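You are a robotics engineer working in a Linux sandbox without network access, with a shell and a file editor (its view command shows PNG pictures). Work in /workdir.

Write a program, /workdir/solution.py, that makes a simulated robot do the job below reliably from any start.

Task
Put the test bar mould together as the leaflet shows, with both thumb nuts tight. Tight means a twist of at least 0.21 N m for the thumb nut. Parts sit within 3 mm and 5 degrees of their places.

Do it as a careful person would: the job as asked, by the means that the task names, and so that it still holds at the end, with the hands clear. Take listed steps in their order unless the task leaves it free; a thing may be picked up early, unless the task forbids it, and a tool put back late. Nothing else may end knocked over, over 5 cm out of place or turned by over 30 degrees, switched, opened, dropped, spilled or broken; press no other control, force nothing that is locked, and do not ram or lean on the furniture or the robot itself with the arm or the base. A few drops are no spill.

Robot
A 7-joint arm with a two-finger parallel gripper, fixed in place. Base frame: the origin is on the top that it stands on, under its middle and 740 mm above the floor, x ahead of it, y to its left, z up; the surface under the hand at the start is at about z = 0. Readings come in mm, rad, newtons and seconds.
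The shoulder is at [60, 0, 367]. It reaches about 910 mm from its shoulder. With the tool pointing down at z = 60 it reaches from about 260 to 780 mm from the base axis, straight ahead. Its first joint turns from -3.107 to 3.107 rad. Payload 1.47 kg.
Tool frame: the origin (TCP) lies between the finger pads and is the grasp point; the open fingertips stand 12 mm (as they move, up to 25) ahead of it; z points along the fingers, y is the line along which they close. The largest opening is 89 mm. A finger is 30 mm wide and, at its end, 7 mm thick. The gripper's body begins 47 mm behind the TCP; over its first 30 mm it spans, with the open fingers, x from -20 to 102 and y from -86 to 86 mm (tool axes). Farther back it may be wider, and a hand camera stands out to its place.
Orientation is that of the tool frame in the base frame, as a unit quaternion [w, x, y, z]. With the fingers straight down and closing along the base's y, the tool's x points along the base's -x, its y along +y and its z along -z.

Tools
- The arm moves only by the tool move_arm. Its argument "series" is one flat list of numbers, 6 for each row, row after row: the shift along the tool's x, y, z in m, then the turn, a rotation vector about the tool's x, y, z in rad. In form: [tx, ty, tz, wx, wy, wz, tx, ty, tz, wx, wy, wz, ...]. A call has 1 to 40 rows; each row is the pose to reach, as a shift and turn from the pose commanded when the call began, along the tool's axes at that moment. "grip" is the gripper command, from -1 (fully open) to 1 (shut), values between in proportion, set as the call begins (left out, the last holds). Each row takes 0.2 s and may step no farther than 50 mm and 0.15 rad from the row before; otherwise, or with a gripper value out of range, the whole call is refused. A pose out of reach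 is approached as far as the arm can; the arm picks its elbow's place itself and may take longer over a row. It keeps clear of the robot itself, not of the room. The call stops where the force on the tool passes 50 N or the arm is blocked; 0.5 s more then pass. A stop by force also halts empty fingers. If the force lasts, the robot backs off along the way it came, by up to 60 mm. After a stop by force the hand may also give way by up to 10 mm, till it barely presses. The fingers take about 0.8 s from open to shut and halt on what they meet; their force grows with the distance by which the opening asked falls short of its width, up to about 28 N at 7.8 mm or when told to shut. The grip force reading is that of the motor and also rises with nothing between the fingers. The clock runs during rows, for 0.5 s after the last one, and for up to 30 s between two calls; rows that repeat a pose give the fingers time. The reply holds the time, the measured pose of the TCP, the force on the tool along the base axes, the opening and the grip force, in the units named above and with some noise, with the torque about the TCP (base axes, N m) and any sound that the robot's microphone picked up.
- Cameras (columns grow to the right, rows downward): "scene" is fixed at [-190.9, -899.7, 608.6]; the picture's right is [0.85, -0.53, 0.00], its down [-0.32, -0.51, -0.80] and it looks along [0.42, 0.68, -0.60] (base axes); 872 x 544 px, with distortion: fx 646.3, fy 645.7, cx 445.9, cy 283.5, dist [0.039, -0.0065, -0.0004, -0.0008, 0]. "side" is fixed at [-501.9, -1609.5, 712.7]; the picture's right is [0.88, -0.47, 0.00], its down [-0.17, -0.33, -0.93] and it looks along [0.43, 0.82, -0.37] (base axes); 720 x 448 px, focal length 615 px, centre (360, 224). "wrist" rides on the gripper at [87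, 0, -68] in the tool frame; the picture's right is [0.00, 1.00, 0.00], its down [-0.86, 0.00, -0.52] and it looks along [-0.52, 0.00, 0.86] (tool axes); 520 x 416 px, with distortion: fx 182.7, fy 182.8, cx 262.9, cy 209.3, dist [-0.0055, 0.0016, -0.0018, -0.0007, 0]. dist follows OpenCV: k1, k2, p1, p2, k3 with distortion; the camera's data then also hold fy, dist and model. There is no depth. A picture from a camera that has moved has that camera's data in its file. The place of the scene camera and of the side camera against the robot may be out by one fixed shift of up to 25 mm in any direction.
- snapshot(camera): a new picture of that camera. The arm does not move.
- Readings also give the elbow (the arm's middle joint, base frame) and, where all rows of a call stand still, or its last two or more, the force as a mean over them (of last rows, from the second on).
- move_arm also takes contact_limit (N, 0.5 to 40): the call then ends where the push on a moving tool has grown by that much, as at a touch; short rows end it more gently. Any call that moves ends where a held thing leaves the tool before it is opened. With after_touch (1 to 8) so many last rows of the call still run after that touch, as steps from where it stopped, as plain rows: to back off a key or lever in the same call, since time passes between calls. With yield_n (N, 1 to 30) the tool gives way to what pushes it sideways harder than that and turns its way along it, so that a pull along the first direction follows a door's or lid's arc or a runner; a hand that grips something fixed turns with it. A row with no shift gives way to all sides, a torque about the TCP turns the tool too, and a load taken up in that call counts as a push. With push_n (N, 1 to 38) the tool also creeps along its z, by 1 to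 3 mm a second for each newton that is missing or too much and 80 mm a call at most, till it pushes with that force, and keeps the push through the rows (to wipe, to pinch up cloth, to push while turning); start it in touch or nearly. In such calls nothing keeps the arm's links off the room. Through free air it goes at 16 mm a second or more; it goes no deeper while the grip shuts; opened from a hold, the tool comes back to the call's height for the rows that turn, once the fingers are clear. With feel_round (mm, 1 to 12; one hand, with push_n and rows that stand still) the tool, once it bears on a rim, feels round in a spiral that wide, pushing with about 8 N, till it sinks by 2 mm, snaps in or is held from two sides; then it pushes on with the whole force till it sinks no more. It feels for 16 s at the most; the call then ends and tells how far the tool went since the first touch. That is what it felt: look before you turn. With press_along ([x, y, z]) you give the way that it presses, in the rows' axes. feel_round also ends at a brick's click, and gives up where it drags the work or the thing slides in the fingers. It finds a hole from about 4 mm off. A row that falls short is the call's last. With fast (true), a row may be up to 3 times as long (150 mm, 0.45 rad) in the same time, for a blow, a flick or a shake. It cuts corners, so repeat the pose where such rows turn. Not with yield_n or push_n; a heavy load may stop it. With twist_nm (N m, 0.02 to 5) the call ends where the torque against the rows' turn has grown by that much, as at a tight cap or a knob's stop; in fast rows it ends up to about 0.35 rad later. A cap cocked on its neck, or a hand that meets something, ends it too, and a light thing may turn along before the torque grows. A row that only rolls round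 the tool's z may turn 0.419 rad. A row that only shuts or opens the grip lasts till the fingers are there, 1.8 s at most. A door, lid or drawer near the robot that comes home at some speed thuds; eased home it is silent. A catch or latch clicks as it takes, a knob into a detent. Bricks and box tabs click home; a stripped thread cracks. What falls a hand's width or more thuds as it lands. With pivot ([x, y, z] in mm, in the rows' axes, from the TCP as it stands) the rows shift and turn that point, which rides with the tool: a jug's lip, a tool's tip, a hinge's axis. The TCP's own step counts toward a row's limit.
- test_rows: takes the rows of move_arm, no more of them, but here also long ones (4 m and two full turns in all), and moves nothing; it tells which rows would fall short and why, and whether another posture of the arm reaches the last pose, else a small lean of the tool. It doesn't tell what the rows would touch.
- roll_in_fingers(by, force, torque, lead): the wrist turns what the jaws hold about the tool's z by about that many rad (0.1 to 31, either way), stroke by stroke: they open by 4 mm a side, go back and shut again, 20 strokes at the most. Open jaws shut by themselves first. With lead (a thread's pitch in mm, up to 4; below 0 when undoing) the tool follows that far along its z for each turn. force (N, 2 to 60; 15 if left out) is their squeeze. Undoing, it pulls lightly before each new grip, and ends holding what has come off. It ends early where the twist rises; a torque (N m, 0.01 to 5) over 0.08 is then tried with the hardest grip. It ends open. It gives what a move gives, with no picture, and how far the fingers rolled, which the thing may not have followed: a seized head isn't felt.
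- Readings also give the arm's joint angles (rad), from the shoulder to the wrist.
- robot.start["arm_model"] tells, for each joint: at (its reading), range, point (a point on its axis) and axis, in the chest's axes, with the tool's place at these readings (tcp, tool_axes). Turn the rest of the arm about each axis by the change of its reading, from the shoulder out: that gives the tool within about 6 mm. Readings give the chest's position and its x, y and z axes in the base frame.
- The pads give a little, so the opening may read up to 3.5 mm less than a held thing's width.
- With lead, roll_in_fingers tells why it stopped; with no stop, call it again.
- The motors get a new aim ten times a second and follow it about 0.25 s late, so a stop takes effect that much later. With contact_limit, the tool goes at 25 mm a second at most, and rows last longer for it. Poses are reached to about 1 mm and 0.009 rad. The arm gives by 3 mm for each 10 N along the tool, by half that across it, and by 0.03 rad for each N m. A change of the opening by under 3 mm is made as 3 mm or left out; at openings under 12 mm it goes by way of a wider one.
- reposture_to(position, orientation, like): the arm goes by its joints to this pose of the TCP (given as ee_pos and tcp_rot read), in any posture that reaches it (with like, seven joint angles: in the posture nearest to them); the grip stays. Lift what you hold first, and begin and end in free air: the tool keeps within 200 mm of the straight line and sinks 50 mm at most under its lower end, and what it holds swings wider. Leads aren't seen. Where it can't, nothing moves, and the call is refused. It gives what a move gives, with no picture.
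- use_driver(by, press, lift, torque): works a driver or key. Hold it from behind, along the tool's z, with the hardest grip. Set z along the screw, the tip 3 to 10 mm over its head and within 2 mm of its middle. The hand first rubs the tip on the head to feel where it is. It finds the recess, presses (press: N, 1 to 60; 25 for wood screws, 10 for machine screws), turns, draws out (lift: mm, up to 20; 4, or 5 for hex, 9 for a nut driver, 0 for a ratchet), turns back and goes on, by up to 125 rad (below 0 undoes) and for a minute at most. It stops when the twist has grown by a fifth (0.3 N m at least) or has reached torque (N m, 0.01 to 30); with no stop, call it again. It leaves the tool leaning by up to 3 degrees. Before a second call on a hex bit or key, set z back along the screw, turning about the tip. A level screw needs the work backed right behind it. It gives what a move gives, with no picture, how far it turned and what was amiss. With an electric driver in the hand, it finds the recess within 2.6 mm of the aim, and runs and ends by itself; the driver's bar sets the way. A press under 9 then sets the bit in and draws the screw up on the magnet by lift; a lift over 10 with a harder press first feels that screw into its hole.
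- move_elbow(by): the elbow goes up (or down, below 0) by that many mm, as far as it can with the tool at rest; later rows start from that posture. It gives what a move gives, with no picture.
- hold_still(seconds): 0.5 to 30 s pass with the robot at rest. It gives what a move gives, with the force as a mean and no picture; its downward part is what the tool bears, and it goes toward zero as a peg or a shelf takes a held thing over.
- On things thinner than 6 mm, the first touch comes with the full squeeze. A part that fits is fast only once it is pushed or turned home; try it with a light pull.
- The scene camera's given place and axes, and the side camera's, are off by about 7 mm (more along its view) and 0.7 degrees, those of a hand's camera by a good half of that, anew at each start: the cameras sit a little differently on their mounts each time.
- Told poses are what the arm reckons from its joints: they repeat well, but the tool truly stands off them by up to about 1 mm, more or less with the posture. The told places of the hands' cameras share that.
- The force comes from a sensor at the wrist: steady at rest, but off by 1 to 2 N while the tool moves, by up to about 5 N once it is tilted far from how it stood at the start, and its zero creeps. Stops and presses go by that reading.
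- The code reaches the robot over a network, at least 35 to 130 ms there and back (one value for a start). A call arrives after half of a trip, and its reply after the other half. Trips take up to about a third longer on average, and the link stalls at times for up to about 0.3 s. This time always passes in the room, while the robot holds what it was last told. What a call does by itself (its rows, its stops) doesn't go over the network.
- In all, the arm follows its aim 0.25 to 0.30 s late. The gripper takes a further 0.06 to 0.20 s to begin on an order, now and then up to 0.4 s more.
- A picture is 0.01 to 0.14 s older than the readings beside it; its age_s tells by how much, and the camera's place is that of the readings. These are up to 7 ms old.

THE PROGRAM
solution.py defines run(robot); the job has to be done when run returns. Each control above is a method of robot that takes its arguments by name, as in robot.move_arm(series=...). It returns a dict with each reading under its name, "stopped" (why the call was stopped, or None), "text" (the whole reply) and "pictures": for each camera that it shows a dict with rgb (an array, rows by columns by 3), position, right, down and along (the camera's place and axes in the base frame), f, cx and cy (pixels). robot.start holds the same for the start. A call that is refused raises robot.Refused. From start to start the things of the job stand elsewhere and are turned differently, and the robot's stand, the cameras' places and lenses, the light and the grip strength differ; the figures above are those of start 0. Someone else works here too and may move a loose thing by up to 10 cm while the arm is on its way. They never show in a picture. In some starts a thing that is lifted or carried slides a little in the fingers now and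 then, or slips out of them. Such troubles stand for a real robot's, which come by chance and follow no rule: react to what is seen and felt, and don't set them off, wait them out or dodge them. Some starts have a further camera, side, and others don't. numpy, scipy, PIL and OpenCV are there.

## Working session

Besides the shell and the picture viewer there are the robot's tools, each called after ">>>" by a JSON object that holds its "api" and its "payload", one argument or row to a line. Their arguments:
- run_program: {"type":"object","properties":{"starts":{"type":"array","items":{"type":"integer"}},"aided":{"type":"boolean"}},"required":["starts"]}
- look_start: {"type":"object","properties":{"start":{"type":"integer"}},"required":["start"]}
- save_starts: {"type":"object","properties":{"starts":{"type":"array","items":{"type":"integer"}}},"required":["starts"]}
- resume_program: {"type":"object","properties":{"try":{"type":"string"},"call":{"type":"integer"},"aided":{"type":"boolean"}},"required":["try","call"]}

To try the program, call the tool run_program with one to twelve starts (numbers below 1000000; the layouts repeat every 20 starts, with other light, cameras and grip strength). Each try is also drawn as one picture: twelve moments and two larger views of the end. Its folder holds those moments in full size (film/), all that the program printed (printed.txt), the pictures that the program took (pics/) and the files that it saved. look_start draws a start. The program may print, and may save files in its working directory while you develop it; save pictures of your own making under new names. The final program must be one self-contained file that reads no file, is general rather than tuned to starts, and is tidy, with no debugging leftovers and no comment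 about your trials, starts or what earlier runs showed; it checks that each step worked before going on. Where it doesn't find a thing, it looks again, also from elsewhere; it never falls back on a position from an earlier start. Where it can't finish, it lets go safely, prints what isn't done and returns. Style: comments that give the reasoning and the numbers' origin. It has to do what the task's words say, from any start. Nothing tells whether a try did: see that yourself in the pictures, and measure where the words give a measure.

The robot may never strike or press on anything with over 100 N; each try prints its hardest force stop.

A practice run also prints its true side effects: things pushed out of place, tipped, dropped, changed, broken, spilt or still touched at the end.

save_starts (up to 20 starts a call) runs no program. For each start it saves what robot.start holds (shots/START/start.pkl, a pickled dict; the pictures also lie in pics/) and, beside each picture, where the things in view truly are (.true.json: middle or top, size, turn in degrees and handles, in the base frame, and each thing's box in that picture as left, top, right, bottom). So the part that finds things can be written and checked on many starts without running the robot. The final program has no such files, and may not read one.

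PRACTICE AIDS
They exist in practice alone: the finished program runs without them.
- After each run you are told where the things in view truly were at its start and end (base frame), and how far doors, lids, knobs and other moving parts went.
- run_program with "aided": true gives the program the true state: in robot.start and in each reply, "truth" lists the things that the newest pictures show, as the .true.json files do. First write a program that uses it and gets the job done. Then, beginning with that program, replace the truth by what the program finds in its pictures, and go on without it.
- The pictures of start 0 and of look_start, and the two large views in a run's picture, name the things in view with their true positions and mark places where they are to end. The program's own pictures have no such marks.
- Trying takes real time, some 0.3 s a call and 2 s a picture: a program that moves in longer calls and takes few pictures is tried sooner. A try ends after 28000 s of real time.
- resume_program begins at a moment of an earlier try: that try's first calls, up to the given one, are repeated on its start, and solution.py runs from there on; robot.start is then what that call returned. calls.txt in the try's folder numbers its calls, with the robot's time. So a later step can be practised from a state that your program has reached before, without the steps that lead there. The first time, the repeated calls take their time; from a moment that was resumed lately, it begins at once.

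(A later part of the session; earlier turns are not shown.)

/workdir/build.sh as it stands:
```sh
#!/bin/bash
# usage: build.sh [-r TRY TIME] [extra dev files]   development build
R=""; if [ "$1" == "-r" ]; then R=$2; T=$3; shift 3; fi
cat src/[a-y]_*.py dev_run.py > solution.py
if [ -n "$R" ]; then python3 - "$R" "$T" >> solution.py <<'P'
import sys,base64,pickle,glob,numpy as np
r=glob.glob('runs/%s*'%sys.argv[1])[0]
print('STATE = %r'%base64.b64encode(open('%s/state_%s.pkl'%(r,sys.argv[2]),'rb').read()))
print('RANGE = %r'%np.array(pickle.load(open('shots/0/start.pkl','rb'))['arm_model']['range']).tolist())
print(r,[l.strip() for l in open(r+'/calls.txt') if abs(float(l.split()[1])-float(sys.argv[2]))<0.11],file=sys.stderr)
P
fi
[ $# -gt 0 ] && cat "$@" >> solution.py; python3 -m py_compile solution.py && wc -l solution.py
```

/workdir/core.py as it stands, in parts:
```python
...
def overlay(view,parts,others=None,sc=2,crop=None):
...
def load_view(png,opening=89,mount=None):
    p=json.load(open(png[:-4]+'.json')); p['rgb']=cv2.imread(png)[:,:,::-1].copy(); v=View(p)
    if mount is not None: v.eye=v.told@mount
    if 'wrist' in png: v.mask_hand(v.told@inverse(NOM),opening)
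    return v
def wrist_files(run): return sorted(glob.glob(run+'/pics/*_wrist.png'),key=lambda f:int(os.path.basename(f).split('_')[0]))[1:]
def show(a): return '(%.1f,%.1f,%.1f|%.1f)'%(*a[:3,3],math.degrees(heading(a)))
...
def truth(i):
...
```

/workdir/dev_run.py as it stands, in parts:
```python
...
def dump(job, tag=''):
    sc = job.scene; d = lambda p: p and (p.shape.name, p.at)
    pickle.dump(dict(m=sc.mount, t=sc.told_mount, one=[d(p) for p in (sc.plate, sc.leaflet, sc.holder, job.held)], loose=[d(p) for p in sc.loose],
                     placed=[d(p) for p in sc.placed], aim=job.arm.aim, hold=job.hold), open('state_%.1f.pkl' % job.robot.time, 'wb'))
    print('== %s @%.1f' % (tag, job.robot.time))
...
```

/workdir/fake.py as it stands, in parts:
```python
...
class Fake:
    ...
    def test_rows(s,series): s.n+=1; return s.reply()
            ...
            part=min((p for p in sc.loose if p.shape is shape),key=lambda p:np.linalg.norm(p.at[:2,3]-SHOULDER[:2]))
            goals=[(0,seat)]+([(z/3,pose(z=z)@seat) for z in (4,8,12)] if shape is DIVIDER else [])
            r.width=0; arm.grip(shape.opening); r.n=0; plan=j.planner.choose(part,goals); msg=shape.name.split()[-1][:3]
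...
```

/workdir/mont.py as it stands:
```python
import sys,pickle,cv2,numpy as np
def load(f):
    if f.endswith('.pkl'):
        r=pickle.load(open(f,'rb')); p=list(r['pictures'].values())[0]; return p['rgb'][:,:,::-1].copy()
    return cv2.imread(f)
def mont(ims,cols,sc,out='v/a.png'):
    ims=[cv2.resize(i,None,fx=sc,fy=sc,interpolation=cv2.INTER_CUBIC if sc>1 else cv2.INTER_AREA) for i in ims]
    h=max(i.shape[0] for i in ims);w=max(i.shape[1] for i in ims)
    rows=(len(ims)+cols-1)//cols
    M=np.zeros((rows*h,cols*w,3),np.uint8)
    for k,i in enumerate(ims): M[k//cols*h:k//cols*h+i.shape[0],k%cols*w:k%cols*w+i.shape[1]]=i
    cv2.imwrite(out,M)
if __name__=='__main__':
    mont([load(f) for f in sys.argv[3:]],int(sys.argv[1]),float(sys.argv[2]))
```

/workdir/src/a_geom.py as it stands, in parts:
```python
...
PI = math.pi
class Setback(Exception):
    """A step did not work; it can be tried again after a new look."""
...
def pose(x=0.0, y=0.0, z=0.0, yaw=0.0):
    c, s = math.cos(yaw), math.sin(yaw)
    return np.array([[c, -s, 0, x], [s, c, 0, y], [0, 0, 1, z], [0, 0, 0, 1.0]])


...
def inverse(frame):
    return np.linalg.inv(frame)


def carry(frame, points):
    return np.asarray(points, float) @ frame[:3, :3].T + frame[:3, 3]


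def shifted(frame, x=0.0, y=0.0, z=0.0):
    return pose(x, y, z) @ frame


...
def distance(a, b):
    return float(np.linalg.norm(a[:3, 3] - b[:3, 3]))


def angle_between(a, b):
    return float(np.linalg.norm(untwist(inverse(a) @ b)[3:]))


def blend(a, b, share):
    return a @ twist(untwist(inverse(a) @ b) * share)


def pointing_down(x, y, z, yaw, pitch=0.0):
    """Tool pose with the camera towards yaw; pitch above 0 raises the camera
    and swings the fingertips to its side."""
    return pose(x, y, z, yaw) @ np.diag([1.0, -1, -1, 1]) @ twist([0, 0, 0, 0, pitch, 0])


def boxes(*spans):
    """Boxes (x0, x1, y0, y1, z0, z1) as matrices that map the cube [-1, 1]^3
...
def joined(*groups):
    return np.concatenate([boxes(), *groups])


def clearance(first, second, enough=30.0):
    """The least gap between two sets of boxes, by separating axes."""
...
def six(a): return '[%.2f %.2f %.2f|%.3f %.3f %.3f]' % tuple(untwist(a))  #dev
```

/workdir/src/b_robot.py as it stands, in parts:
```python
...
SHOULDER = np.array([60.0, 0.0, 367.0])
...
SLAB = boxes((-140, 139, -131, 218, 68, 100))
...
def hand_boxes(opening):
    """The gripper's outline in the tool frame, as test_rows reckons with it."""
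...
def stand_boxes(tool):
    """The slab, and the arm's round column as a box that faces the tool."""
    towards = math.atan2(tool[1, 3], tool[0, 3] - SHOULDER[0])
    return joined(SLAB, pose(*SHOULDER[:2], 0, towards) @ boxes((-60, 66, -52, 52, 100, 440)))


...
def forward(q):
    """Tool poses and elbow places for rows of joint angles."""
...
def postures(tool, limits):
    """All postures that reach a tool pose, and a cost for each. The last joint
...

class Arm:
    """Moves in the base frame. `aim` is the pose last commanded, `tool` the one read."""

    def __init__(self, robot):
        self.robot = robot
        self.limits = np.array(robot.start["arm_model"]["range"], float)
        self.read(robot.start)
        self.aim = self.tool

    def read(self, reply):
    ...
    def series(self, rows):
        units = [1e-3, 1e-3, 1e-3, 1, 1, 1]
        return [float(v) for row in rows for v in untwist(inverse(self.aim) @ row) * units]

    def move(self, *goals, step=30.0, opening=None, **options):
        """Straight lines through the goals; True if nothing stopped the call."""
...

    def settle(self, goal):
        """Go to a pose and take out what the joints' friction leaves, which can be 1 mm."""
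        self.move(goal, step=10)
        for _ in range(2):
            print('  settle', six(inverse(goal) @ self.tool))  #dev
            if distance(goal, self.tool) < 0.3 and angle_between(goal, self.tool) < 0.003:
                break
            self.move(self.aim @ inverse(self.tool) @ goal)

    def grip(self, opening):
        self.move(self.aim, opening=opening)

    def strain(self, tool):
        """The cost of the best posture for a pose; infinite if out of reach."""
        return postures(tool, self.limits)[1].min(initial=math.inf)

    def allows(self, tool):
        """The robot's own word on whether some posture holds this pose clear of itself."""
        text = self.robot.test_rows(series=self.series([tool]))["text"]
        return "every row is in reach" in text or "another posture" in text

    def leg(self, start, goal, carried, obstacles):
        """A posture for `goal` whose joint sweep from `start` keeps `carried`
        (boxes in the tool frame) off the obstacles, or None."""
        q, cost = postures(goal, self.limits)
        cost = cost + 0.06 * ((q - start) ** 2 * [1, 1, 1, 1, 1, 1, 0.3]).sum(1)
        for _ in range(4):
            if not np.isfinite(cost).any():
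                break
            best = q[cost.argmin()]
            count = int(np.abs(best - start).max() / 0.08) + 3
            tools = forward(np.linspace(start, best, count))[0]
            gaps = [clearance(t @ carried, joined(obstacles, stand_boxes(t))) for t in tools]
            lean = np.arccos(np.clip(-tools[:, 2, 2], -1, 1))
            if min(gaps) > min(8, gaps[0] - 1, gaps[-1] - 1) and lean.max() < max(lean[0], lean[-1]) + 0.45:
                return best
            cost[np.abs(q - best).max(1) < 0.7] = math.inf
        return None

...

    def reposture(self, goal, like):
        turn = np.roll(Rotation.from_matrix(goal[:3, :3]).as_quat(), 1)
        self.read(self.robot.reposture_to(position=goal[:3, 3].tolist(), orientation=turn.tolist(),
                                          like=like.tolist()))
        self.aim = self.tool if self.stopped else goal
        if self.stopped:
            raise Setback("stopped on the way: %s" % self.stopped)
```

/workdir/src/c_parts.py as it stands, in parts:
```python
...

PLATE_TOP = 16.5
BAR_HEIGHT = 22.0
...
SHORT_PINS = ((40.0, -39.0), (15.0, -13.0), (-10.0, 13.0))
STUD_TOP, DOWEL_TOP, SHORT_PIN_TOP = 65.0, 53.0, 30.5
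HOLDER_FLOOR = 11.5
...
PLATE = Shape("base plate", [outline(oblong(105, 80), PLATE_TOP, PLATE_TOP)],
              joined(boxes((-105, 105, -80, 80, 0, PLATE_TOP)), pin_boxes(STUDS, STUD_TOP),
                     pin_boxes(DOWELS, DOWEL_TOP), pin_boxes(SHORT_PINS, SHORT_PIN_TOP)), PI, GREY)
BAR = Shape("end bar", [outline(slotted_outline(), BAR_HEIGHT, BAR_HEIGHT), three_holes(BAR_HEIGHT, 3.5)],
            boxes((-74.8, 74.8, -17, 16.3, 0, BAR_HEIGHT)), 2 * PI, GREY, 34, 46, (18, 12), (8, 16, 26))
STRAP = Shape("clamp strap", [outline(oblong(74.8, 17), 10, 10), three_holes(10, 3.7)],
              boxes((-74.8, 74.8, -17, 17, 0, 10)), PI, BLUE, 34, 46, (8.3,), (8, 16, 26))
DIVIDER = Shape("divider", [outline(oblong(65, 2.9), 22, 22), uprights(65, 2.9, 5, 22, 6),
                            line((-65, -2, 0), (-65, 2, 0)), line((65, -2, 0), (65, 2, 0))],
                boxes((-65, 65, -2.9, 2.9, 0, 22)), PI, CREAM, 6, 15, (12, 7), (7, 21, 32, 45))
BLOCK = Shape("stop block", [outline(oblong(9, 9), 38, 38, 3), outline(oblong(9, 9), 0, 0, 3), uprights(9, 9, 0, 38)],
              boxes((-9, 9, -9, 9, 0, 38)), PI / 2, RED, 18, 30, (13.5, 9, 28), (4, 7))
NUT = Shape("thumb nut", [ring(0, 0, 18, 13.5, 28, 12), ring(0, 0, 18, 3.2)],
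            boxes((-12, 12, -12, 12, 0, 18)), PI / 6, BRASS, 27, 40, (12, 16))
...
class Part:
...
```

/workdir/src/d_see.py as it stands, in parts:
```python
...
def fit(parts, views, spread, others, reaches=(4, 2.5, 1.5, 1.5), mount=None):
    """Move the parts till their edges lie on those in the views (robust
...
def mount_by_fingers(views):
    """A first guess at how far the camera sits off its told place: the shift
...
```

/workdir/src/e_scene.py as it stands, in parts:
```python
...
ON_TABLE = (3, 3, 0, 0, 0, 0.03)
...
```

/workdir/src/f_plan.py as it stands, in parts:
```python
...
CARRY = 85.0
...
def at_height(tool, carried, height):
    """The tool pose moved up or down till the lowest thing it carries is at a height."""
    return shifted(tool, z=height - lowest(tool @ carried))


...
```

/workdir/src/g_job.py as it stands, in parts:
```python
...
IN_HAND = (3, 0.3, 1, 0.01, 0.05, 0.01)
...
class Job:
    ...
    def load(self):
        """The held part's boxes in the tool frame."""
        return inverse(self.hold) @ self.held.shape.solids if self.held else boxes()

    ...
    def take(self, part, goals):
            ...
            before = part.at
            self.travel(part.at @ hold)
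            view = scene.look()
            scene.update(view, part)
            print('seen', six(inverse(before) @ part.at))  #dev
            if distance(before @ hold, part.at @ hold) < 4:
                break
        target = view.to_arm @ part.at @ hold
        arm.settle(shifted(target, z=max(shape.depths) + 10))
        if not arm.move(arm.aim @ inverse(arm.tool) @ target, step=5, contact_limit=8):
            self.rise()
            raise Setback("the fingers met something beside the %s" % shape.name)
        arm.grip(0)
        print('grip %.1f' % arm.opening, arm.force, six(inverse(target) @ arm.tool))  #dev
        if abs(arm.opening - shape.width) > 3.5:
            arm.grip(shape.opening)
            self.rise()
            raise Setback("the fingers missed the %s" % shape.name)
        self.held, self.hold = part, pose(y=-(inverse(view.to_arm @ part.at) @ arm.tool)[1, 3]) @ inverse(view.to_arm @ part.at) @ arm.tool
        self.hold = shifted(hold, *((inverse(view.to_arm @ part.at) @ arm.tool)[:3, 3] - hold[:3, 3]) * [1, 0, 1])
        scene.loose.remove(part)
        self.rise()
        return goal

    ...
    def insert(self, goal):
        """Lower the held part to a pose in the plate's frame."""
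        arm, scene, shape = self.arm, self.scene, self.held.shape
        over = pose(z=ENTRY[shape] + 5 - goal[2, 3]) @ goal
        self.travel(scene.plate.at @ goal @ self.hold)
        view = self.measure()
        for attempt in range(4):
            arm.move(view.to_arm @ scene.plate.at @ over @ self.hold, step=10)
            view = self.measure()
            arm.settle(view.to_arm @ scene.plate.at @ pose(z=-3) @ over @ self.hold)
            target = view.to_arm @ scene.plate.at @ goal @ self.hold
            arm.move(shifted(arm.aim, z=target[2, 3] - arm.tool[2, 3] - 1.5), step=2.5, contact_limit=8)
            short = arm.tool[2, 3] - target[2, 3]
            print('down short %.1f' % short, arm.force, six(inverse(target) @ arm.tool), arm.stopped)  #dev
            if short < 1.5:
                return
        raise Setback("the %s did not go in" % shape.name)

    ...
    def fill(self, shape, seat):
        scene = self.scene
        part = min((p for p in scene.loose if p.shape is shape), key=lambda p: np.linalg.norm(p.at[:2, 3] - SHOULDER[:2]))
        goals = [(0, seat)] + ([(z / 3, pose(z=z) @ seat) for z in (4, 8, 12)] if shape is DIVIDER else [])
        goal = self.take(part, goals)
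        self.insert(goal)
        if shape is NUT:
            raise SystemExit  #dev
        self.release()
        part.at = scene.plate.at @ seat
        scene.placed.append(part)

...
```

View /workdir/v/a.png

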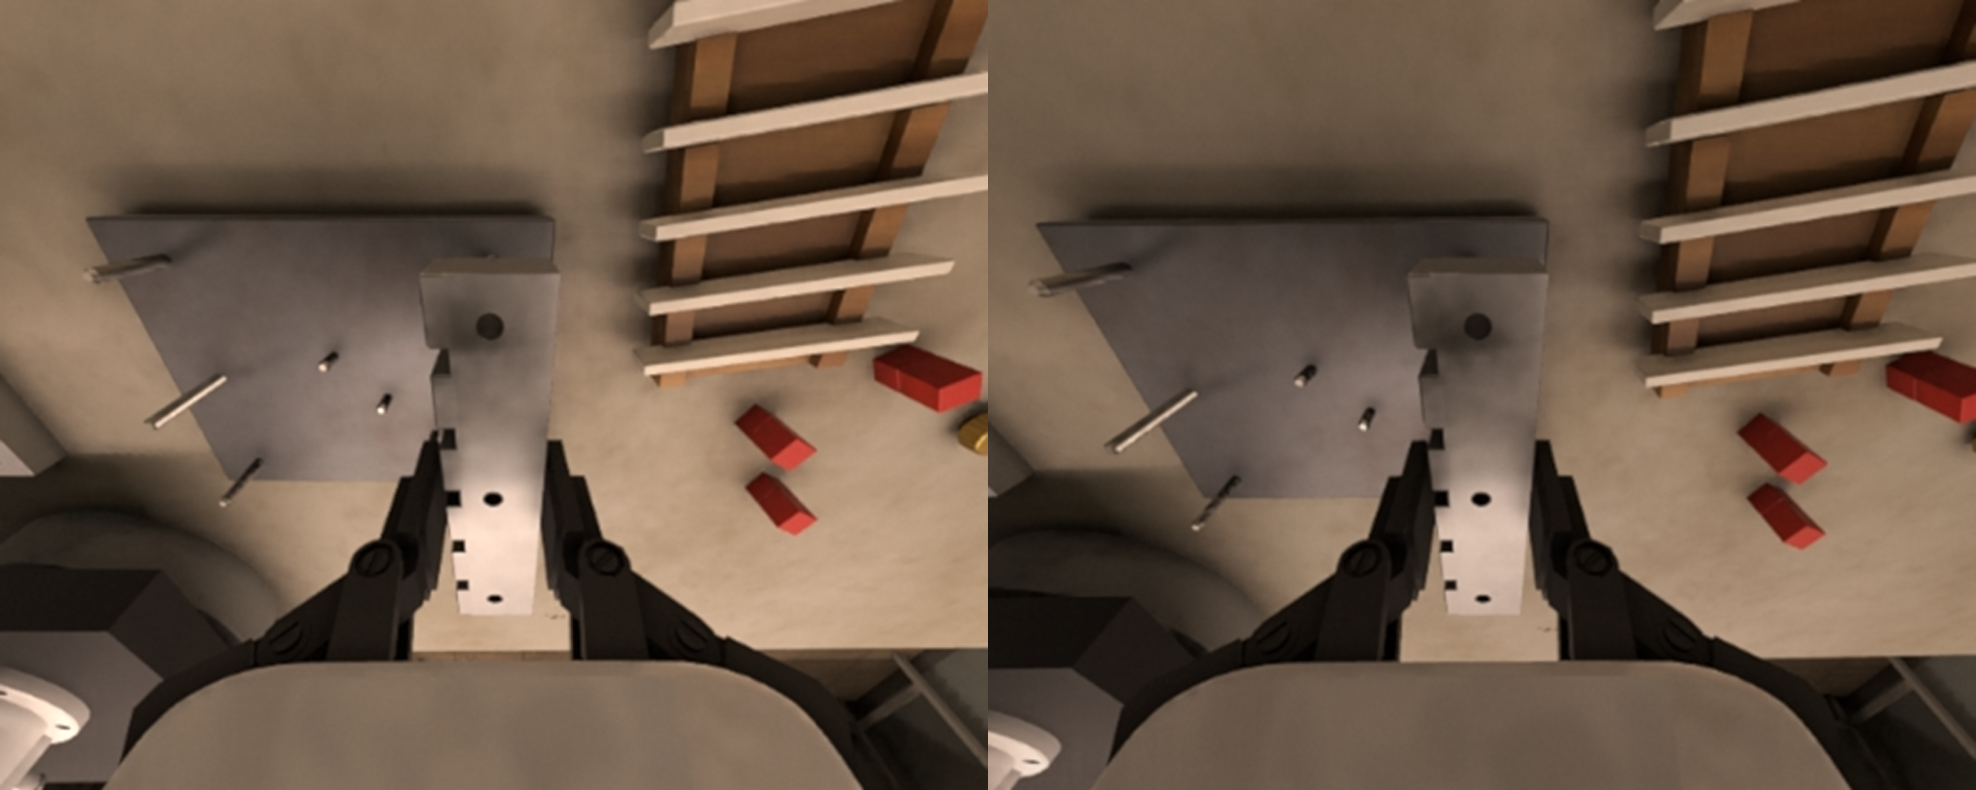

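>>> {"api": "resume_program", "payload": {
  "try": "010_start0",
  "call": 65,
  "aided": true
}}

```text
start 0: the program ran to its end; ended at 164 s after 45 calls; force stops 0; side effects: none; picture: runs/011_start0/film.png
truly, at the start (base frame, mm): slotted end bar middle [190.0, -66.0, 11.0], turned -88.0 degrees; clamp strap middle [366.0, 59.0, 5.0], turned -90.0 degrees; slotted end bar middle [243.0, -5.0, 11.0], turned -89.0 degrees; clamp strap middle [321.0, 147.0, 5.0], turned -98.0 degrees; divider strip middle [261.0, -468.0, 23.0], turned -82.0 degrees; divider strip middle [293.0, -463.0, 23.0], turned -82.0 degrees; divider strip middle [325.0, -459.0, 23.0], turned -82.0 degrees; divider strip middle [356.0, -454.0, 23.0], turned -82.0 degrees; divider strip middle [388.0, -450.0, 23.0], turned -82.0 degrees; stop block middle [199.0, -500.0, 19.0], turned -119.0 degrees; stop block middle [139.0, -530.0, 19.0], turned -117.0 degrees; stop block middle [241.0, -569.0, 19.0], turned -57.0 degrees; thumb nut middle [195.0, -652.0, 9.0], turned -110.0 degrees; thumb nut middle [356.0, -587.0, 9.0], turned -82.0 degrees; mould base plate middle [240.0, -250.0, 33.0], turned -90.0 degrees; divider holder middle [325.0, -459.0, 10.0], turned -82.0 degrees
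truly, at the end (base frame, mm): slotted end bar middle [240.0, -327.0, 29.0], turned -90.0 degrees; clamp strap middle [366.0, 59.0, 5.0], turned -90.0 degrees; slotted end bar middle [243.0, -5.0, 11.0], turned -89.0 degrees; clamp strap middle [321.0, 147.0, 5.0], turned -98.0 degrees; divider strip middle [261.0, -468.0, 23.0], turned -82.0 degrees; divider strip middle [293.0, -463.0, 23.0], turned -82.0 degrees; divider strip middle [325.0, -459.0, 23.0], turned -82.0 degrees; divider strip middle [356.0, -454.0, 23.0], turned -82.0 degrees; divider strip middle [388.0, -450.0, 23.0], turned -82.0 degrees; stop block middle [199.0, -500.0, 19.0], turned -119.0 degrees; stop block middle [139.0, -530.0, 19.0], turned -117.0 degrees; stop block middle [241.0, -569.0, 19.0], turned -57.0 degrees; thumb nut middle [195.0, -652.0, 9.0], turned -110.0 degrees; thumb nut middle [356.0, -587.0, 9.0], turned -82.0 degrees; mould base plate middle [240.0, -250.0, 33.0], turned -90.0 degrees; divider holder middle [325.0, -459.0, 10.0], turned -82.0 degrees
[[-3.05, 3.05], [-2.02, 2.06], [-3.05, 3.05], [-0.05, 3.16], [-3.05, 3.05], [-1.66, 3.11], [-3.05, 3.05]]
move [-0.18 -0.03 -0.23|-0.000 0.000 -0.002]
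  same [-0.18 -0.03 -0.13|-0.000 0.000 -0.002]
  same [-0.18 -0.03 -0.13|-0.000 0.000 -0.002]
  hold [-0.18 -0.03 -0.13|-0.000 0.000 -0.002]
  corr [-0.18 -0.03 -0.13|-0.000 0.000 -0.002]
  same [-0.18 -0.03 -0.13|-0.000 0.000 -0.002]
  down [0.12 -0.13 -0.63|-0.000 0.000 -0.002]
  down [-0.09 0.07 0.47|-0.000 0.000 -0.002]
move [-0.27 0.07 0.41|-0.000 0.000 -0.002]
  same [-0.17 -0.03 0.31|-0.000 0.000 -0.002]
  same [-0.17 -0.03 0.31|-0.000 0.000 -0.002]
  hold [-0.17 -0.03 0.31|-0.000 0.000 -0.002]
  corr [-0.27 -0.03 -0.79|-0.000 0.000 -0.002]
  same [-0.27 0.07 -0.79|-0.000 0.002 -0.002]
  down [-0.17 -0.03 0.01|-0.000 0.000 -0.002]
  down [0.73 0.17 0.01|-0.000 0.000 -0.002]
move [0.23 0.36 -0.27|-0.000 0.000 -0.002]
  same [0.03 -0.04 -0.37|-0.000 0.000 -0.002]
  same [0.03 0.06 -0.37|-0.000 0.000 -0.002]
  hold [0.03 0.06 -0.37|-0.000 0.000 -0.002]
  corr [0.12 -0.04 0.63|-0.000 0.000 -0.002]
  same [0.12 0.06 0.63|-0.000 0.000 -0.002]
  down [0.13 -0.04 -0.27|-0.000 0.002 -0.002]
  down [-0.28 -0.34 -0.08|-0.000 0.000 -0.002]
move [-0.13 -0.15 0.21|-0.000 0.000 -0.002]
  same [-0.33 -0.15 0.11|-0.000 0.000 -0.002]
  same [-0.33 -0.05 0.11|-0.000 0.000 -0.002]
  hold [-0.33 -0.05 0.11|-0.000 0.000 -0.002]
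  corr [0.37 0.55 0.11|-0.000 0.000 -0.002]
  same [0.27 0.55 0.11|-0.000 0.000 -0.002]
  down [0.17 0.35 0.01|-0.000 0.000 -0.002]
  down [0.18 0.25 -0.69|-0.000 0.000 -0.002]
move [-0.20 0.38 -0.06|-0.000 0.000 -0.002]
  same [-0.30 0.18 -0.16|-0.000 0.000 -0.002]
  same [-0.30 0.18 -0.16|-0.000 0.000 -0.002]
  hold [-0.30 0.18 -0.16|-0.000 0.000 -0.002]
  corr [-0.30 0.18 -0.16|-0.000 0.000 -0.002]
  same [-0.30 0.18 -0.16|-0.000 0.000 -0.002]
  down [-0.39 0.28 -0.36|-0.000 0.000 -0.002]
  down [-0.30 0.78 0.34|-0.000 0.000 -0.002]
```

```bash
cd /workdir && cat > t11.py <<'E'
from core import *
import sys
# free heights: each part's z against the table, parts started from the truth
for s in range(12):
    run=f'runs/008_start{s}'; F=wrist_files(run); m=mount_by_fingers([load_view(f) for f in F[:3]]); V=[load_view(f,89,m) for f in F[:11]]
    tp,tl,P=truth(s)
    for p in P:
        if p.shape is BAR and carry(inverse(p.at),tp.at[:3,3])[1]>0: p.at=p.at@pose(yaw=PI)
    for k in range(4): m=fit([tp]+P,V,(3,3,0 if k<2 else 2,0,0,.03),SLAB,mount=m)
    print(s,six(m),'plate z %.1f'%tp.at[2,3],{sh.name[-5:]:np.round([p.at[2,3] for p in P if p.shape is sh],1).tolist() for sh in (BAR,STRAP,BLOCK,NUT)},'div %.1f'%np.mean([p.at[2,3] for p in P if p.shape is DIVIDER]),flush=True)
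    pickle.dump((m,tp.at,[(p.shape.name,p.at) for p in P],[v.eye for v in V]),open(f'v/cal{s}.pkl','wb'))
E
export OMP_NUM_THREADS=1 OPENBLAS_NUM_THREADS=1; python3 t11.py; python3 -c "
import json
for t in json.load(open('/workdir/shots/0/pics/000_scene.true.json'))['things']:
    if t['name'] in ('mould base plate','divider holder','thumb nut','stop block'): print(t)"
```

```text
0 [2.47 -0.30 -6.12|-0.003 0.003 -0.001] plate z 1.3 {'d bar': [0.7, 0.9], 'strap': [1.1, 1.2], 'block': [-0.6, -0.8, -0.7], 'b nut': [-1.3, -0.4]} div 11.6
1 [4.10 2.85 -0.50|-0.001 -0.001 -0.002] plate z 0.7 {'d bar': [-0.3, -0.3], 'strap': [-0.4, -0.5], 'block': [0.4, 0.5, 0.1], 'b nut': [0.4, -0.4]} div 11.5
2 [-1.92 -0.41 -1.09|-0.004 0.002 0.005] plate z 0.5 {'d bar': [0.2, 0.4], 'strap': [0.3, 0.5], 'block': [-0.0, 0.3, 0.2], 'b nut': [-0.7, -0.1]} div 11.3
3 [-3.62 -1.22 4.80|0.001 0.003 -0.005] plate z 0.1 {'d bar': [-0.2, -0.1], 'strap': [-0.2, -0.2], 'block': [-0.4, -0.9, -1.5], 'b nut': [-1.8, -1.1]} div 10.9
4 [2.18 0.94 -1.03|-0.004 0.002 -0.004] plate z 0.7 {'d bar': [-0.2, -0.1], 'strap': [-0.1, -0.2], 'block': [-0.3, -0.3, -0.3], 'b nut': [-1.2, -0.5]} div 11.3
5 [0.07 2.04 -9.92|-0.004 0.001 0.001] plate z 0.5 {'d bar': [0.4, 0.3], 'strap': [-0.1, -0.1], 'block': [0.0, -0.4, -0.2], 'b nut': [-0.4, -0.4]} div 11.2
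6 [-4.48 -2.84 13.93|0.002 0.004 0.001] plate z 0.6 {'d bar': [-0.0, 0.1], 'strap': [-0.1, -0.2], 'block': [-0.3, -0.5, -0.3], 'b nut': [-0.8, -0.9]} div 11.3
7 [-0.97 -1.39 -1.03|0.004 0.003 -0.001] plate z 0.1 {'d bar': [-0.2, 0.0], 'strap': [-0.0, 0.2], 'block': [-0.8, -0.9, -0.7], 'b nut': [-1.1, -1.0]} div 10.9
8 [-3.31 -1.48 1.78|-0.002 0.003 0.005] plate z 0.6 {'d bar': [-0.4, -0.5], 'strap': [-0.7, -1.0], 'block': [-0.0, -0.1, -0.4], 'b nut': [-0.3, 0.3]} div 11.2
9 [-1.86 0.16 2.36|-0.003 0.003 0.010] plate z 1.1 {'d bar': [0.0, 0.0], 'strap': [-0.1, -0.1], 'block': [0.7, 0.9, 0.3], 'b nut': [0.9, 0.8]} div 12.2
10 [3.77 1.16 -7.35|-0.007 -0.004 0.001] plate z 1.2 {'d bar': [0.3, 0.6], 'strap': [0.4, 0.5], 'block': [-0.1, -0.7, -0.2], 'b nut': [-1.1, -1.2]} div 11.2
11 [-0.18 -5.27 -5.31|-0.002 -0.008 -0.006] plate z 1.1 {'d bar': [-0.1, -0.1], 'strap': [-0.1, 0.3], 'block': [-0.5, -0.7, -0.7], 'b nut': [-1.3, -0.7]} div 11.1
{'name': 'stop block', 'centre': [199.0, -500.0, 19.0], 'size': [18.0, 18.0, 38.0], 'yaw': -119.0, 'tilt': 0, 'foot_top_z': [0.0, 38.0], 'box': [525, 377, 545, 410]}
{'name': 'stop block', 'centre': [139.0, -530.0, 19.0], 'size': [18.0, 18.0, 38.0], 'yaw': -117.0, 'tilt': 0, 'foot_top_z': [0.0, 38.0], 'box': [501, 413, 521, 448]}
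{'name': 'stop block', 'centre': [241.0, -569.0, 19.0], 'size': [18.0, 18.0, 38.0], 'yaw': -57.0, 'tilt': 0, 'foot_top_z': [0.0, 38.0], 'box': [588, 398, 613, 435]}
{'name': 'thumb nut', 'centre': [195.0, -652.0, 9.0], 'size': [28.0, 28.0, 18.0], 'yaw': -110.0, 'tilt': 0, 'foot_top_z': [0.0, 18.0], 'box': [608, 476, 638, 506]}
{'name': 'thumb nut', 'centre': [356.0, -587.0, 9.0], 'size': [28.0, 28.0, 18.0], 'yaw': -82.0, 'tilt': 0, 'foot_top_z': [0.0, 18.0], 'box': [667, 380, 694, 402]}
{'name': 'mould base plate', 'centre': [240.0, -250.0, 33.0], 'size': [210.0, 160.0, 65.0], 'yaw': -90.0, 'tilt': 0, 'foot_top_z': [0.0, 65.0], 'box': [371, 221, 536, 345]}
{'name': 'divider holder', 'centre': [325.0, -459.0, 10.0], 'size': [100.0, 170.0, 19.0], 'yaw': -82.0, 'tilt': 0, 'foot_top_z': [0.0, 19.0], 'box': [517, 293, 659, 398]}
```

```bash
cd /workdir && python3 - <<'E'
s=open('src/b_robot.py').read()
a=s.index("    def settle"); b=s.index("    def grip(")
s=s[:a]+s[b:]
a=s.index("    def leg("); b=s.index("    def reposture(")
s=s[:a]+'''    def sweeps(self, start, goal, final, carried, obstacles):
        """Postures for `goal` whose joint sweep from `start` is clear; best are those
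        near both `start` and `final`, the posture that the route ends in."""
        q, cost = postures(goal, self.limits)
        cost = cost + 0.06 * (((q - start) ** 2 + 1.5 * (q - final) ** 2) * [1, 1, 1, 1, 1, 1, 0.3]).sum(1)
        for _ in range(4):
            if cost.min(initial=math.inf) > self.strain(goal) + 8:
                return
            best = q[cost.argmin()]
            count = int(np.abs(best - start).max() / 0.08) + 3
            if keeps_clear(forward(np.linspace(start, best, count))[0], carried, obstacles):
                yield best
            cost[np.abs(q - best).max(1) < 0.7] = math.inf

    def routes(self, goal):
        """Way points to try, the shortest route first, then higher and wider ones:
        close to its column the arm is folded tight and can't turn the hand."""
        ends = [self.aim, goal]
        radius = [math.hypot(*(t[:2, 3] - SHOULDER[:2])) for t in ends]
        bearing = [math.atan2(t[1, 3], t[0, 3] - SHOULDER[0]) for t in ends]
        yield [goal]
        for lift, least in ((25, 270), (70, 0), (70, 320), (130, 290), (230, 330)):
            way = []
            for share in (0, 0.5, 1):
                point = blend(*ends, share)
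                r, b = max(least, np.interp(share, [0, 1], radius)), np.interp(share, [0, 1], bearing)
                point[:3, 3] = SHOULDER[0] + r * math.cos(b), r * math.sin(b), point[2, 3] + lift
                way.append(point)
            yield from ([way[2], goal], [way[0], goal], [way[0], way[2], goal], [*way, goal])

    def travel(self, goal, load, obstacles):
        """Go through free air, by the joints where that works, since it resets the posture."""
        carried = joined(hand_boxes(self.opening), load)
        if distance(self.aim, goal) < 30 and angle_between(self.aim, goal) < 0.2 and self.slide(goal, carried, obstacles):
            return
        q, cost = postures(goal, self.limits)
        if len(q):
            final = q[cost.argmin()]
            for way in self.routes(goal):
                joints = self.joints
                for point in way:
                    joints = None if joints is None else next(self.sweeps(joints, point, final, carried, obstacles), None)
                if joints is not None and all(self.hop(point, final, carried, obstacles) for point in way):
                    return
        raise Setback("no clear way to %s" % goal[:3, 3].round())

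    def hop(self, goal, final, carried, obstacles):
        for like in itertools.islice(self.sweeps(self.joints, goal, final, carried, obstacles), 2):
            with contextlib.suppress(self.robot.Refused):
                self.reposture(goal, like)
                return True
        return distance(self.aim, goal) < 150 and self.slide(goal, carried, obstacles)

    def slide(self, goal, carried, obstacles):
        """Go in a straight line if that is clear and the robot says that it can."""
        line = np.array([blend(self.aim, goal, share) for share in np.linspace(0, 1, 9)])
        return keeps_clear(line, carried, obstacles) and self.can_move(goal) and self.move(goal)

'''+s[b:]
s=s.replace('''    def allows(self, tool):
        """The robot's own word on whether some posture holds this pose clear of itself."""
        text = self.robot.test_rows(series=self.series([tool]))["text"]
        return "every row is in reach" in text or "another posture" in text
''','''    def can_move(self, *goals):
        """The robot's own word on whether it gets there in straight lines."""
        self.text = self.robot.test_rows(series=self.series(goals))["text"]
        return "every row is in reach" in self.text

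    def allows(self, tool):
        """Its word on whether some posture holds this pose clear of itself."""
        return self.can_move(tool) or "another posture" in self.text
''')
s=s.replace('''class Arm:
''','''def keeps_clear(tools, carried, obstacles):
    """Whether a path of tool poses keeps `carried` (boxes in the tool frame) 8 mm
    off everything, or as far as at its ends, without tipping it much further."""
    gaps = [clearance(tool @ carried, joined(obstacles, stand_boxes(tool)), 9) for tool in tools]
    lean = np.arccos(np.clip(-tools[:, 2, 2], -1, 1))
    return min(gaps) > min(8, gaps[0] - 1, gaps[-1] - 1) and lean.max() < max(lean[0], lean[-1]) + 0.45


class Arm:
''')
open('src/b_robot.py','w').write(s)
s=open('src/c_parts.py').read()
s=s.replace("PLATE_TOP = 16.5","PLATE_TOP = 18.0").replace("65.0, 53.0, 30.5","65.0, 53.0, 32.0")
open('src/c_parts.py','w').write(s)
s=open('src/g_job.py').read()
s=s.replace("""        arm.settle(shifted(target, z=max(shape.depths) + 10))
        if not arm.move(arm.aim @ inverse(arm.tool) @ target, step=5, contact_limit=8):""","""        arm.move(at_height(target, self.carried(), CARRY), at_height(target, self.carried(), 50), step=15)
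        if not arm.move(target, step=5, contact_limit=8):""")
s=s.replace("""            arm.settle(view.to_arm @ scene.plate.at @ pose(z=-3) @ over @ self.hold)
            target = view.to_arm @ scene.plate.at @ goal @ self.hold
            arm.move(shifted(arm.aim, z=target[2, 3] - arm.tool[2, 3] - 1.5), step=2.5, contact_limit=8)
""","""            arm.move(view.to_arm @ scene.plate.at @ pose(z=-2) @ over @ self.hold)
            target = view.to_arm @ scene.plate.at @ goal @ self.hold
            arm.move(shifted(target, z=-1.5), step=2.5, contact_limit=8)
""")
s=s.replace("arm.stopped)  #dev","bool(arm.stopped))  #dev").replace("(4, 8, 12)","(4, 8, 12, 15)")
s=s.replace("""        self.held, self.hold = part, pose(y=-(inverse(view.to_arm @ part.at) @ arm.tool)[1, 3]) @ inverse(view.to_arm @ part.at) @ arm.tool
        self.hold = shifted(hold, *((inverse(view.to_arm @ part.at) @ arm.tool)[:3, 3] - hold[:3, 3]) * [1, 0, 1])
""","""        self.held, self.hold = part, shifted(hold, z=arm.tool[2, 3] - target[2, 3])
""")
open('src/g_job.py','w').write(s)
E
sed -i 's/(4,8,12)/(4,8,12,15)/' fake.py
export OMP_NUM_THREADS=1 OPENBLAS_NUM_THREADS=1; (python3 fake.py 0 1 2 3 4 5 6 7 8 9 > o1.txt 2>&1 &); python3 fake.py 10 11 12 13 14 15 16 17 18 19 > o2.txt 2>&1; sleep 5; cat o1.txt o2.txt; ./build.sh
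```

```text
0 6 bar2:11 bar1:11 div0:11 div1:11 div2:11 div2:11 div1:11 blo1:11 blo2:11 blo2:11 str2:11 str2:11 nut0:11 nut0:11
1 15 bar1:11 bar0:11 div9:12 div2:11 div2:11 div2:11 div1:23 blo3:11 blo2:11 blo2:11 str3:11 str2:11 nut1:11 nut0:12
2 13 bar1:11 bar1:11 div9:11 div2:11 div3:11 div2:11 div2:11 blo2:14 blo2:11 blo2:11 str3:11 str2:11 nut1:11 nut0:11
3 5 bar1:11 bar1:11 div0:11 div1:11 div2:11 div2:11 div1:11 blo1:11 blo2:11 blo2:11 str3:11 str2:11 nut0:11 nut0:11
4 7 bar1:11 bar2:11 div1:11 div2:11 div2:11 div2:11 div1:11 blo1:11 blo2:11 blo2:11 str2:11 str NOPLAN nut0:11 nut1:11
5 6 bar2:11 bar9:14 div0:11 div1:11 div2:11 div2:11 div1:11 blo1:11 blo1:11 blo1:11 str2:11 str NOPLAN nut0:11 nut0:11
6 6 bar1:11 bar1:11 div0:11 div1:11 div2:11 div2:11 div1:11 blo1:11 blo2:11 blo2:11 str3:11 str2:11 nut0:11 nut0:11
7 12 bar1:11 bar1:11 div9:11 div2:11 div3:11 div2:11 div2:11 blo2:11 blo2:11 blo2:11 str3:11 str2:11 nut1:11 nut0:11
8 6 bar2:14 bar0:11 div0:11 div1:11 div2:11 div2:11 div1:11 blo1:11 blo2:11 blo2:11 str2:11 str2:11 nut0:11 nut1:21
9 8 bar1:11 bar1:11 div1:11 div2:11 div2:11 div2:11 div1:11 blo1:11 blo2:11 blo2:11 str2:11 str3:11 nut0:11 nut1:11
10 9 bar2:42 bar1:11 div0:11 div1:11 div2:11 div2:11 div1:11 blo1:11 blo2:11 blo2:11 str2:11 str2:41 nut0:11 nut0:21
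11 6 bar0:11 bar2:12 div0:11 div1:11 div2:11 div2:11 div1:11 blo2:22 blo1:11 blo1:11 str NOPLAN str NOPLAN nut3:11 nut0:21
12 7 bar2:11 bar0:11 div0:11 div1:11 div2:11 div2:11 div1:11 blo1:11 blo2:11 blo2:11 str3:11 str2:11 nut0:11 nut0:11
13 6 bar1:11 bar1:11 div0:11 div1:11 div2:11 div2:11 div1:11 blo1:11 blo1:11 blo3:11 str3:12 str2:11 nut0:11 nut2:11
14 15 bar1:11 bar1:11 div8:11 div2:21 div3:11 div2:11 div2:11 blo2:11 blo2:11 blo2:11 str NOPLAN str3:11 nut0:11 nut1:24
15 7 bar1:11 bar2:11 div1:11 div2:11 div2:11 div2:11 div1:11 blo1:11 blo2:11 blo2:11 str2:11 str3:11 nut0:11 nut1:11
16 14 bar1:12 bar1:11 div9:11 div2:11 div3:11 div2:11 div2:11 blo2:11 blo2:11 blo2:11 str3:11 str2:11 nut1:11 nut0:11
17 9 bar2:11 bar0:11 div NOPLAN div3:11 div3:11 div2:11 div2:11 blo NOPLAN blo2:11 blo2:11 str3:11 str2:11 nut1:11 nut0:11
18 6 bar1:11 bar1:11 div0:11 div1:11 div2:11 div2:11 div1:11 blo1:11 blo2:11 blo2:11 str2:11 str2:11 nut0:11 nut0:11
19 6 bar0:11 bar3:14 div0:11 div1:11 div2:11 div2:11 div1:11 blo2:22 blo1:11 blo1:11 str NOPLAN str NOPLAN nut0:11 nut0:11
1165 solution.py
```

>>> {"api": "run_program", "payload": {
  "starts": [0,7],
  "aided": true
}}

```text
start 0: the program ran to its end; ended at 119 s after 76 calls; force stops 0; side effects: mould comb0 is still touched; picture: runs/012_start0/film.png
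truly, at the start (base frame, mm): slotted end bar middle [190.0, -66.0, 11.0], turned -88.0 degrees; clamp strap middle [366.0, 59.0, 5.0], turned -90.0 degrees; slotted end bar middle [243.0, -5.0, 11.0], turned -89.0 degrees; clamp strap middle [321.0, 147.0, 5.0], turned -98.0 degrees; divider strip middle [261.0, -468.0, 23.0], turned -82.0 degrees; divider strip middle [293.0, -463.0, 23.0], turned -82.0 degrees; divider strip middle [325.0, -459.0, 23.0], turned -82.0 degrees; divider strip middle [356.0, -454.0, 23.0], turned -82.0 degrees; divider strip middle [388.0, -450.0, 23.0], turned -82.0 degrees; stop block middle [199.0, -500.0, 19.0], turned -119.0 degrees; stop block middle [139.0, -530.0, 19.0], turned -117.0 degrees; stop block middle [241.0, -569.0, 19.0], turned -57.0 degrees; thumb nut middle [195.0, -652.0, 9.0], turned -110.0 degrees; thumb nut middle [356.0, -587.0, 9.0], turned -82.0 degrees; mould base plate middle [240.0, -250.0, 33.0], turned -90.0 degrees; divider holder middle [325.0, -459.0, 10.0], turned -82.0 degrees
truly, at the end (base frame, mm): slotted end bar middle [241.0, -329.0, 76.0], turned -90.0 degrees; clamp strap middle [366.0, 59.0, 5.0], turned -90.0 degrees; slotted end bar middle [243.0, -5.0, 11.0], turned -89.0 degrees; clamp strap middle [321.0, 147.0, 5.0], turned -98.0 degrees; divider strip middle [261.0, -468.0, 23.0], turned -82.0 degrees; divider strip middle [293.0, -463.0, 23.0], turned -82.0 degrees; divider strip middle [325.0, -459.0, 23.0], turned -82.0 degrees; divider strip middle [356.0, -454.0, 23.0], turned -82.0 degrees; divider strip middle [388.0, -450.0, 23.0], turned -82.0 degrees; stop block middle [199.0, -500.0, 19.0], turned -119.0 degrees; stop block middle [139.0, -530.0, 19.0],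 turned -117.0 degrees; stop block middle [241.0, -569.0, 19.0], turned -57.0 degrees; thumb nut middle [195.0, -652.0, 9.0], turned -110.0 degrees; thumb nut middle [356.0, -587.0, 9.0], turned -82.0 degrees; mould base plate middle [240.0, -250.0, 33.0], turned -90.0 degrees; divider holder middle [325.0, -459.0, 10.0], turned -82.0 degrees
 it found no way there; nothing moved {'position': [189.9, -66.66, 108.19], 'orientation': [-0.0, 1.0, 0.02, 0.0], 'like': [-1.98, -0.15, 1.29, 2.9, -2.66, -0.32, 1.95]}
update 0.98 143 seen [0.98 -1.67 -0.00|0.000 -0.000 -0.004]
grip 34.1 [ 0.5 -0.5  1.3] [0.17 0.34 0.07|0.001 0.000 0.000]
REFUSED reposture_to it found no way there; nothing moved {'position': [240.04, -328.03, 119.35], 'orientation': [0.0, 1.0, 0.0, -0.0], 'like': [-0.89, 0.14, -0.17, 2.6, 0.06, 0.41, -1.11]}
REFUSED reposture_to it found no way there; nothing moved {'position': [240.04, -328.03, 119.35], 'orientation': [0.0, 1.0, 0.0, -0.0], 'like': [-0.16, 0.22, -0.85, 2.59, 0.39, 0.44, -1.35]}
REFUSED reposture_to it found no way there; nothing moved {'position': [240.04, -328.03, 144.35], 'orientation': [0.0, 1.0, 0.0, -0.0], 'like': [-0.79, 0.06, -0.28, 2.6, 0.03, 0.49, -1.09]}
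REFUSED reposture_to it found no way there; nothing moved {'position': [240.04, -328.03, 144.35], 'orientation': [0.0, 1.0, 0.0, -0.0], 'like': [-0.08, 0.1, -0.97, 2.59, 0.17, 0.5, -1.19]}
REFUSED reposture_to it found no way there; nothing moved {'position': [312.87, -94.64, 144.39], 'orientation': [0.0, 1.0, 0.02, -0.0], 'like': [-0.17, -0.28, -0.23, 2.95, -0.14, 0.47, -0.29]}
REFUSED reposture_to it found no way there; nothing moved {'position': [312.87, -94.64, 144.39], 'orientation': [0.0, 1.0, 0.02, -0.0], 'like': [0.42, -0.4, -0.94, 2.92, -0.63, 0.56, 0.05]}
REFUSED reposture_to it found no way there; nothing moved {'position': [240.04, -328.03, 119.35], 'orientation': [0.0, 1.0, 0.0, -0.0], 'like': [-0.89, 0.14, -0.17, 2.6, 0.06, 0.41, -1.11]}
hand [-1.44 -0.28 0.30|0.002 0.001 0.006] 0.86 120 plate [3.24 2.05 -0.00|-0.000 -0.000 0.001] 0.95 65
hand [0.01 -0.08 0.03|-0.004 0.001 0.000] 0.89 120 plate [0.14 -0.75 -0.00|-0.000 -0.000 -0.001] 0.93 65
down short 47.5 [-0.1 -0.1 -2.8] [0.26 0.02 -47.47|-0.001 0.001 -0.003] True
hand [0.05 -0.06 0.07|-0.002 -0.001 0.000] 0.90 120 plate [-0.01 0.02 -0.00|-0.000 -0.000 -0.000] 0.94 65
down short 47.4 [ 0.1  0.1 -2.8] [0.35 -0.19 -47.43|-0.004 0.001 -0.004] True
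hand [0.03 -0.04 0.05|-0.002 -0.000 -0.000] 0.90 120 plate [0.11 -0.08 -0.00|-0.000 -0.000 -0.000] 0.93 65
down short 47.8 [-0.3  0.2 -2.6] [0.02 -0.49 -47.80|-0.005 0.002 -0.004] True
hand [-0.05 -0.01 -0.06|-0.001 0.000 0.000] 0.92 120 plate [-0.04 -0.02 -0.00|0.000 -0.000 0.001] 0.93 65
down short 47.6 [ 0.1  0.2 -2.7] [-0.21 -0.33 -47.62|-0.006 0.001 -0.004] True
Not done: the end bar did not go in

start 7: the program ran to its end; ended at 173 s after 285 calls; force stops 0; side effects: mould divider0 is still touched; picture: runs/012_start7/film.png
truly, at the start (base frame, mm): slotted end bar middle [201.0, 229.0, 11.0], turned -85.0 degrees; clamp strap middle [236.0, 371.0, 5.0], turned -82.0 degrees; slotted end bar middle [204.0, 306.0, 11.0], turned -86.0 degrees; clamp strap middle [165.0, 439.0, 5.0], turned -96.0 degrees; divider strip middle [247.0, -137.0, 23.0], turned -130.0 degrees; divider strip middle [272.0, -157.0, 23.0], turned -130.0 degrees; divider strip middle [296.0, -178.0, 23.0], turned -130.0 degrees; divider strip middle [321.0, -198.0, 23.0], turned -130.0 degrees; divider strip middle [345.0, -219.0, 23.0], turned -130.0 degrees; stop block middle [134.0, -262.0, 19.0], turned -124.0 degrees; stop block middle [121.0, -318.0, 19.0], turned -93.0 degrees; stop block middle [187.0, -319.0, 19.0], turned -94.0 degrees; thumb nut middle [107.0, -372.0, 9.0], turned -114.0 degrees; thumb nut middle [224.0, -405.0, 9.0], turned -64.0 degrees; leaflet middle [514.0, -75.0, 133.0], turned -91.0 degrees; divider holder middle [296.0, -178.0, 10.0], turned -130.0 degrees
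truly, at the end (base frame, mm): slotted end bar middle [241.0, -27.0, 29.0], turned -90.0 degrees; clamp strap middle [236.0, 371.0, 5.0], turned -82.0 degrees; slotted end bar middle [240.0, 128.0, 29.0], turned 90.0 degrees; clamp strap middle [165.0, 439.0, 5.0], turned -96.0 degrees; divider strip middle [246.0, -136.0, 97.0], turned -130.0 degrees; divider strip middle [272.0, -157.0, 23.0], turned -130.0 degrees; divider strip middle [296.0, -178.0, 23.0], turned -130.0 degrees; divider strip middle [321.0, -198.0, 23.0], turned -130.0 degrees; divider strip middle [345.0, -219.0, 23.0], turned -130.0 degrees; stop block middle [134.0, -262.0, 19.0], turned -124.0 degrees; stop block middle [121.0, -318.0, 19.0], turned -93.0 degrees; stop block middle [187.0, -319.0, 19.0], turned -94.0 degrees; thumb nut middle [107.0, -372.0, 9.0], turned -114.0 degrees; thumb nut middle [224.0, -405.0, 9.0], turned -64.0 degrees; divider holder middle [296.0, -178.0, 10.0], turned -130.0 degrees; mould base plate middle [240.0, 50.0, 33.0], turned -90.0 degrees
mount [-0.67 -0.58 -2.64|0.005 0.003 -0.002] plate (240.2,50.9,-0.0|90.0) [2, 5, 3, 2, 2]
pins [-65.7 -43.7]
mount [-0.81 -0.76 -1.71|0.005 0.003 -0.001] plate (240.2,51.0,0.0|-90.1) [0, 5, 0, 0, 2]
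mount [-1.06 -0.82 -1.41|0.005 0.004 -0.001] plate (240.6,50.8,0.0|-90.1) [0, 0, 0, 0, 0]
== end bar @48.7
plan 1.2 (200.9,230.3,0.0|4.8) [3.37 0.00 -31.76|0.000 -0.300 0.000] (77.3,0.0,18.0|90.0)
update 1.00 151 seen [0.04 -0.64 0.00|0.000 0.000 -0.000]
grip 34.0 [-0.4 -1.9  1.7] [-0.05 -0.22 -0.31|-0.001 -0.003 -0.003]
hand [0.61 -0.37 1.37|-0.001 -0.002 -0.002] 0.99 119 plate [-1.01 0.21 0.00|0.000 0.000 0.001] 0.89 116
hand [-0.09 -0.09 -0.03|-0.003 0.001 0.000] 0.97 119 plate [-0.00 -0.56 -0.00|0.000 0.000 -0.002] 0.91 107
down short 0.8 [-0.3 -0.9 -3. ] [-0.25 0.21 -0.78|-0.005 -0.001 0.001] True
== end bar @107.4
plan 0.7 (204.5,307.4,0.0|4.3) [-1.68 -0.00 -30.38|-0.235 -0.000 -3.133] (-77.3,0.0,18.0|-90.0)
update 0.93 151 seen [-0.01 -0.15 0.00|-0.000 -0.000 -0.001]
grip 34.0 [-0.1  0.3  0.4] [0.39 -0.11 -0.12|0.003 -0.003 0.002]
hand [0.31 0.18 1.56|-0.006 -0.002 0.000] 0.96 118 plate [0.93 0.33 -0.00|0.000 0.000 0.004] 0.84 78
hand [-0.03 -0.01 0.02|-0.001 0.000 -0.000] 0.98 118 plate [-0.37 -1.03 -0.00|0.000 0.000 -0.008] 0.86 73
down short 1.4 [ 0.1 -1.1 -2.7] [-0.23 0.61 -1.42|0.002 -0.002 -0.002] True
== divider @136.2
plan 8.7 (247.2,-136.4,11.5|-129.9) [0.00 0.00 -39.67|0.000 0.000 0.000] (0.0,-52.0,33.0|180.0)
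update 1.00 76 seen [-0.29 -0.36 0.00|-0.000 0.000 -0.001]
grip 6.0 [ 0.  -0.1  0.1] [0.04 -0.31 -0.05|0.000 0.002 0.000]
Not done: no clear way to [188.  52. 125.]
```

```bash
cd /workdir && grep -v REFUSED runs/012_start0/printed.txt | head -8; cat > t12.py <<'E'
from core import *
import mont
run='runs/012_start0'; st=pickle.load(open(sorted(glob.glob(run+'/state_*'))[0],'rb')); F=wrist_files(run); ims=[]
for f in F[12:14]:
    v=load_view(f,34,st['m']); pl=Part(PLATE,st['one'][0][1]); bar=Part(BAR,v.tool@inverse(pointing_down(0,0,4+24.4,0)))
    fit([bar],[v],IN_HAND,boxes()); 
    ims.append(overlay(v,[pl,bar],sc=2,crop=(0,60,400,360)))
    fit([pl],[v],ON_TABLE,bar.solids); print(show(pl.at),show(bar.at))
    ims.append(overlay(v,[pl,bar],sc=2,crop=(0,60,400,360)))
mont.mont(ims,2,1.1)
E
python3 t12.py
```

```text
mount [1.28 -1.13 -6.35|-0.005 0.006 0.000] plate (240.4,-250.0,0.0|90.1) [2, 5, 3, 2, 2]
pins [-79.4 -62.3]
mount [2.47 -0.25 -5.94|-0.002 0.003 -0.000] plate (239.9,-250.8,-0.0|-89.9) [0, 5, 0, 0, 2]
mount [2.43 -0.27 -5.97|-0.002 0.003 -0.000] plate (239.9,-250.7,-0.0|-89.9) [0, 0, 0, 0, 0]
== end bar @49.9
plan 1.6 (189.9,-66.7,0.0|2.2) [0.00 0.00 -34.42|0.000 0.000 0.000] (77.3,0.0,18.0|90.0)
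update 0.98 143 seen [0.98 -1.67 -0.00|0.000 -0.000 -0.004]
grip 34.1 [ 0.5 -0.5  1.3] [0.17 0.34 0.07|0.001 0.000 0.000]
(242.0,-254.0,-0.0|-89.8) (237.7,-328.8,87.7|0.5)
(241.2,-254.1,0.0|-89.9) (241.0,-331.1,72.8|0.5)
```

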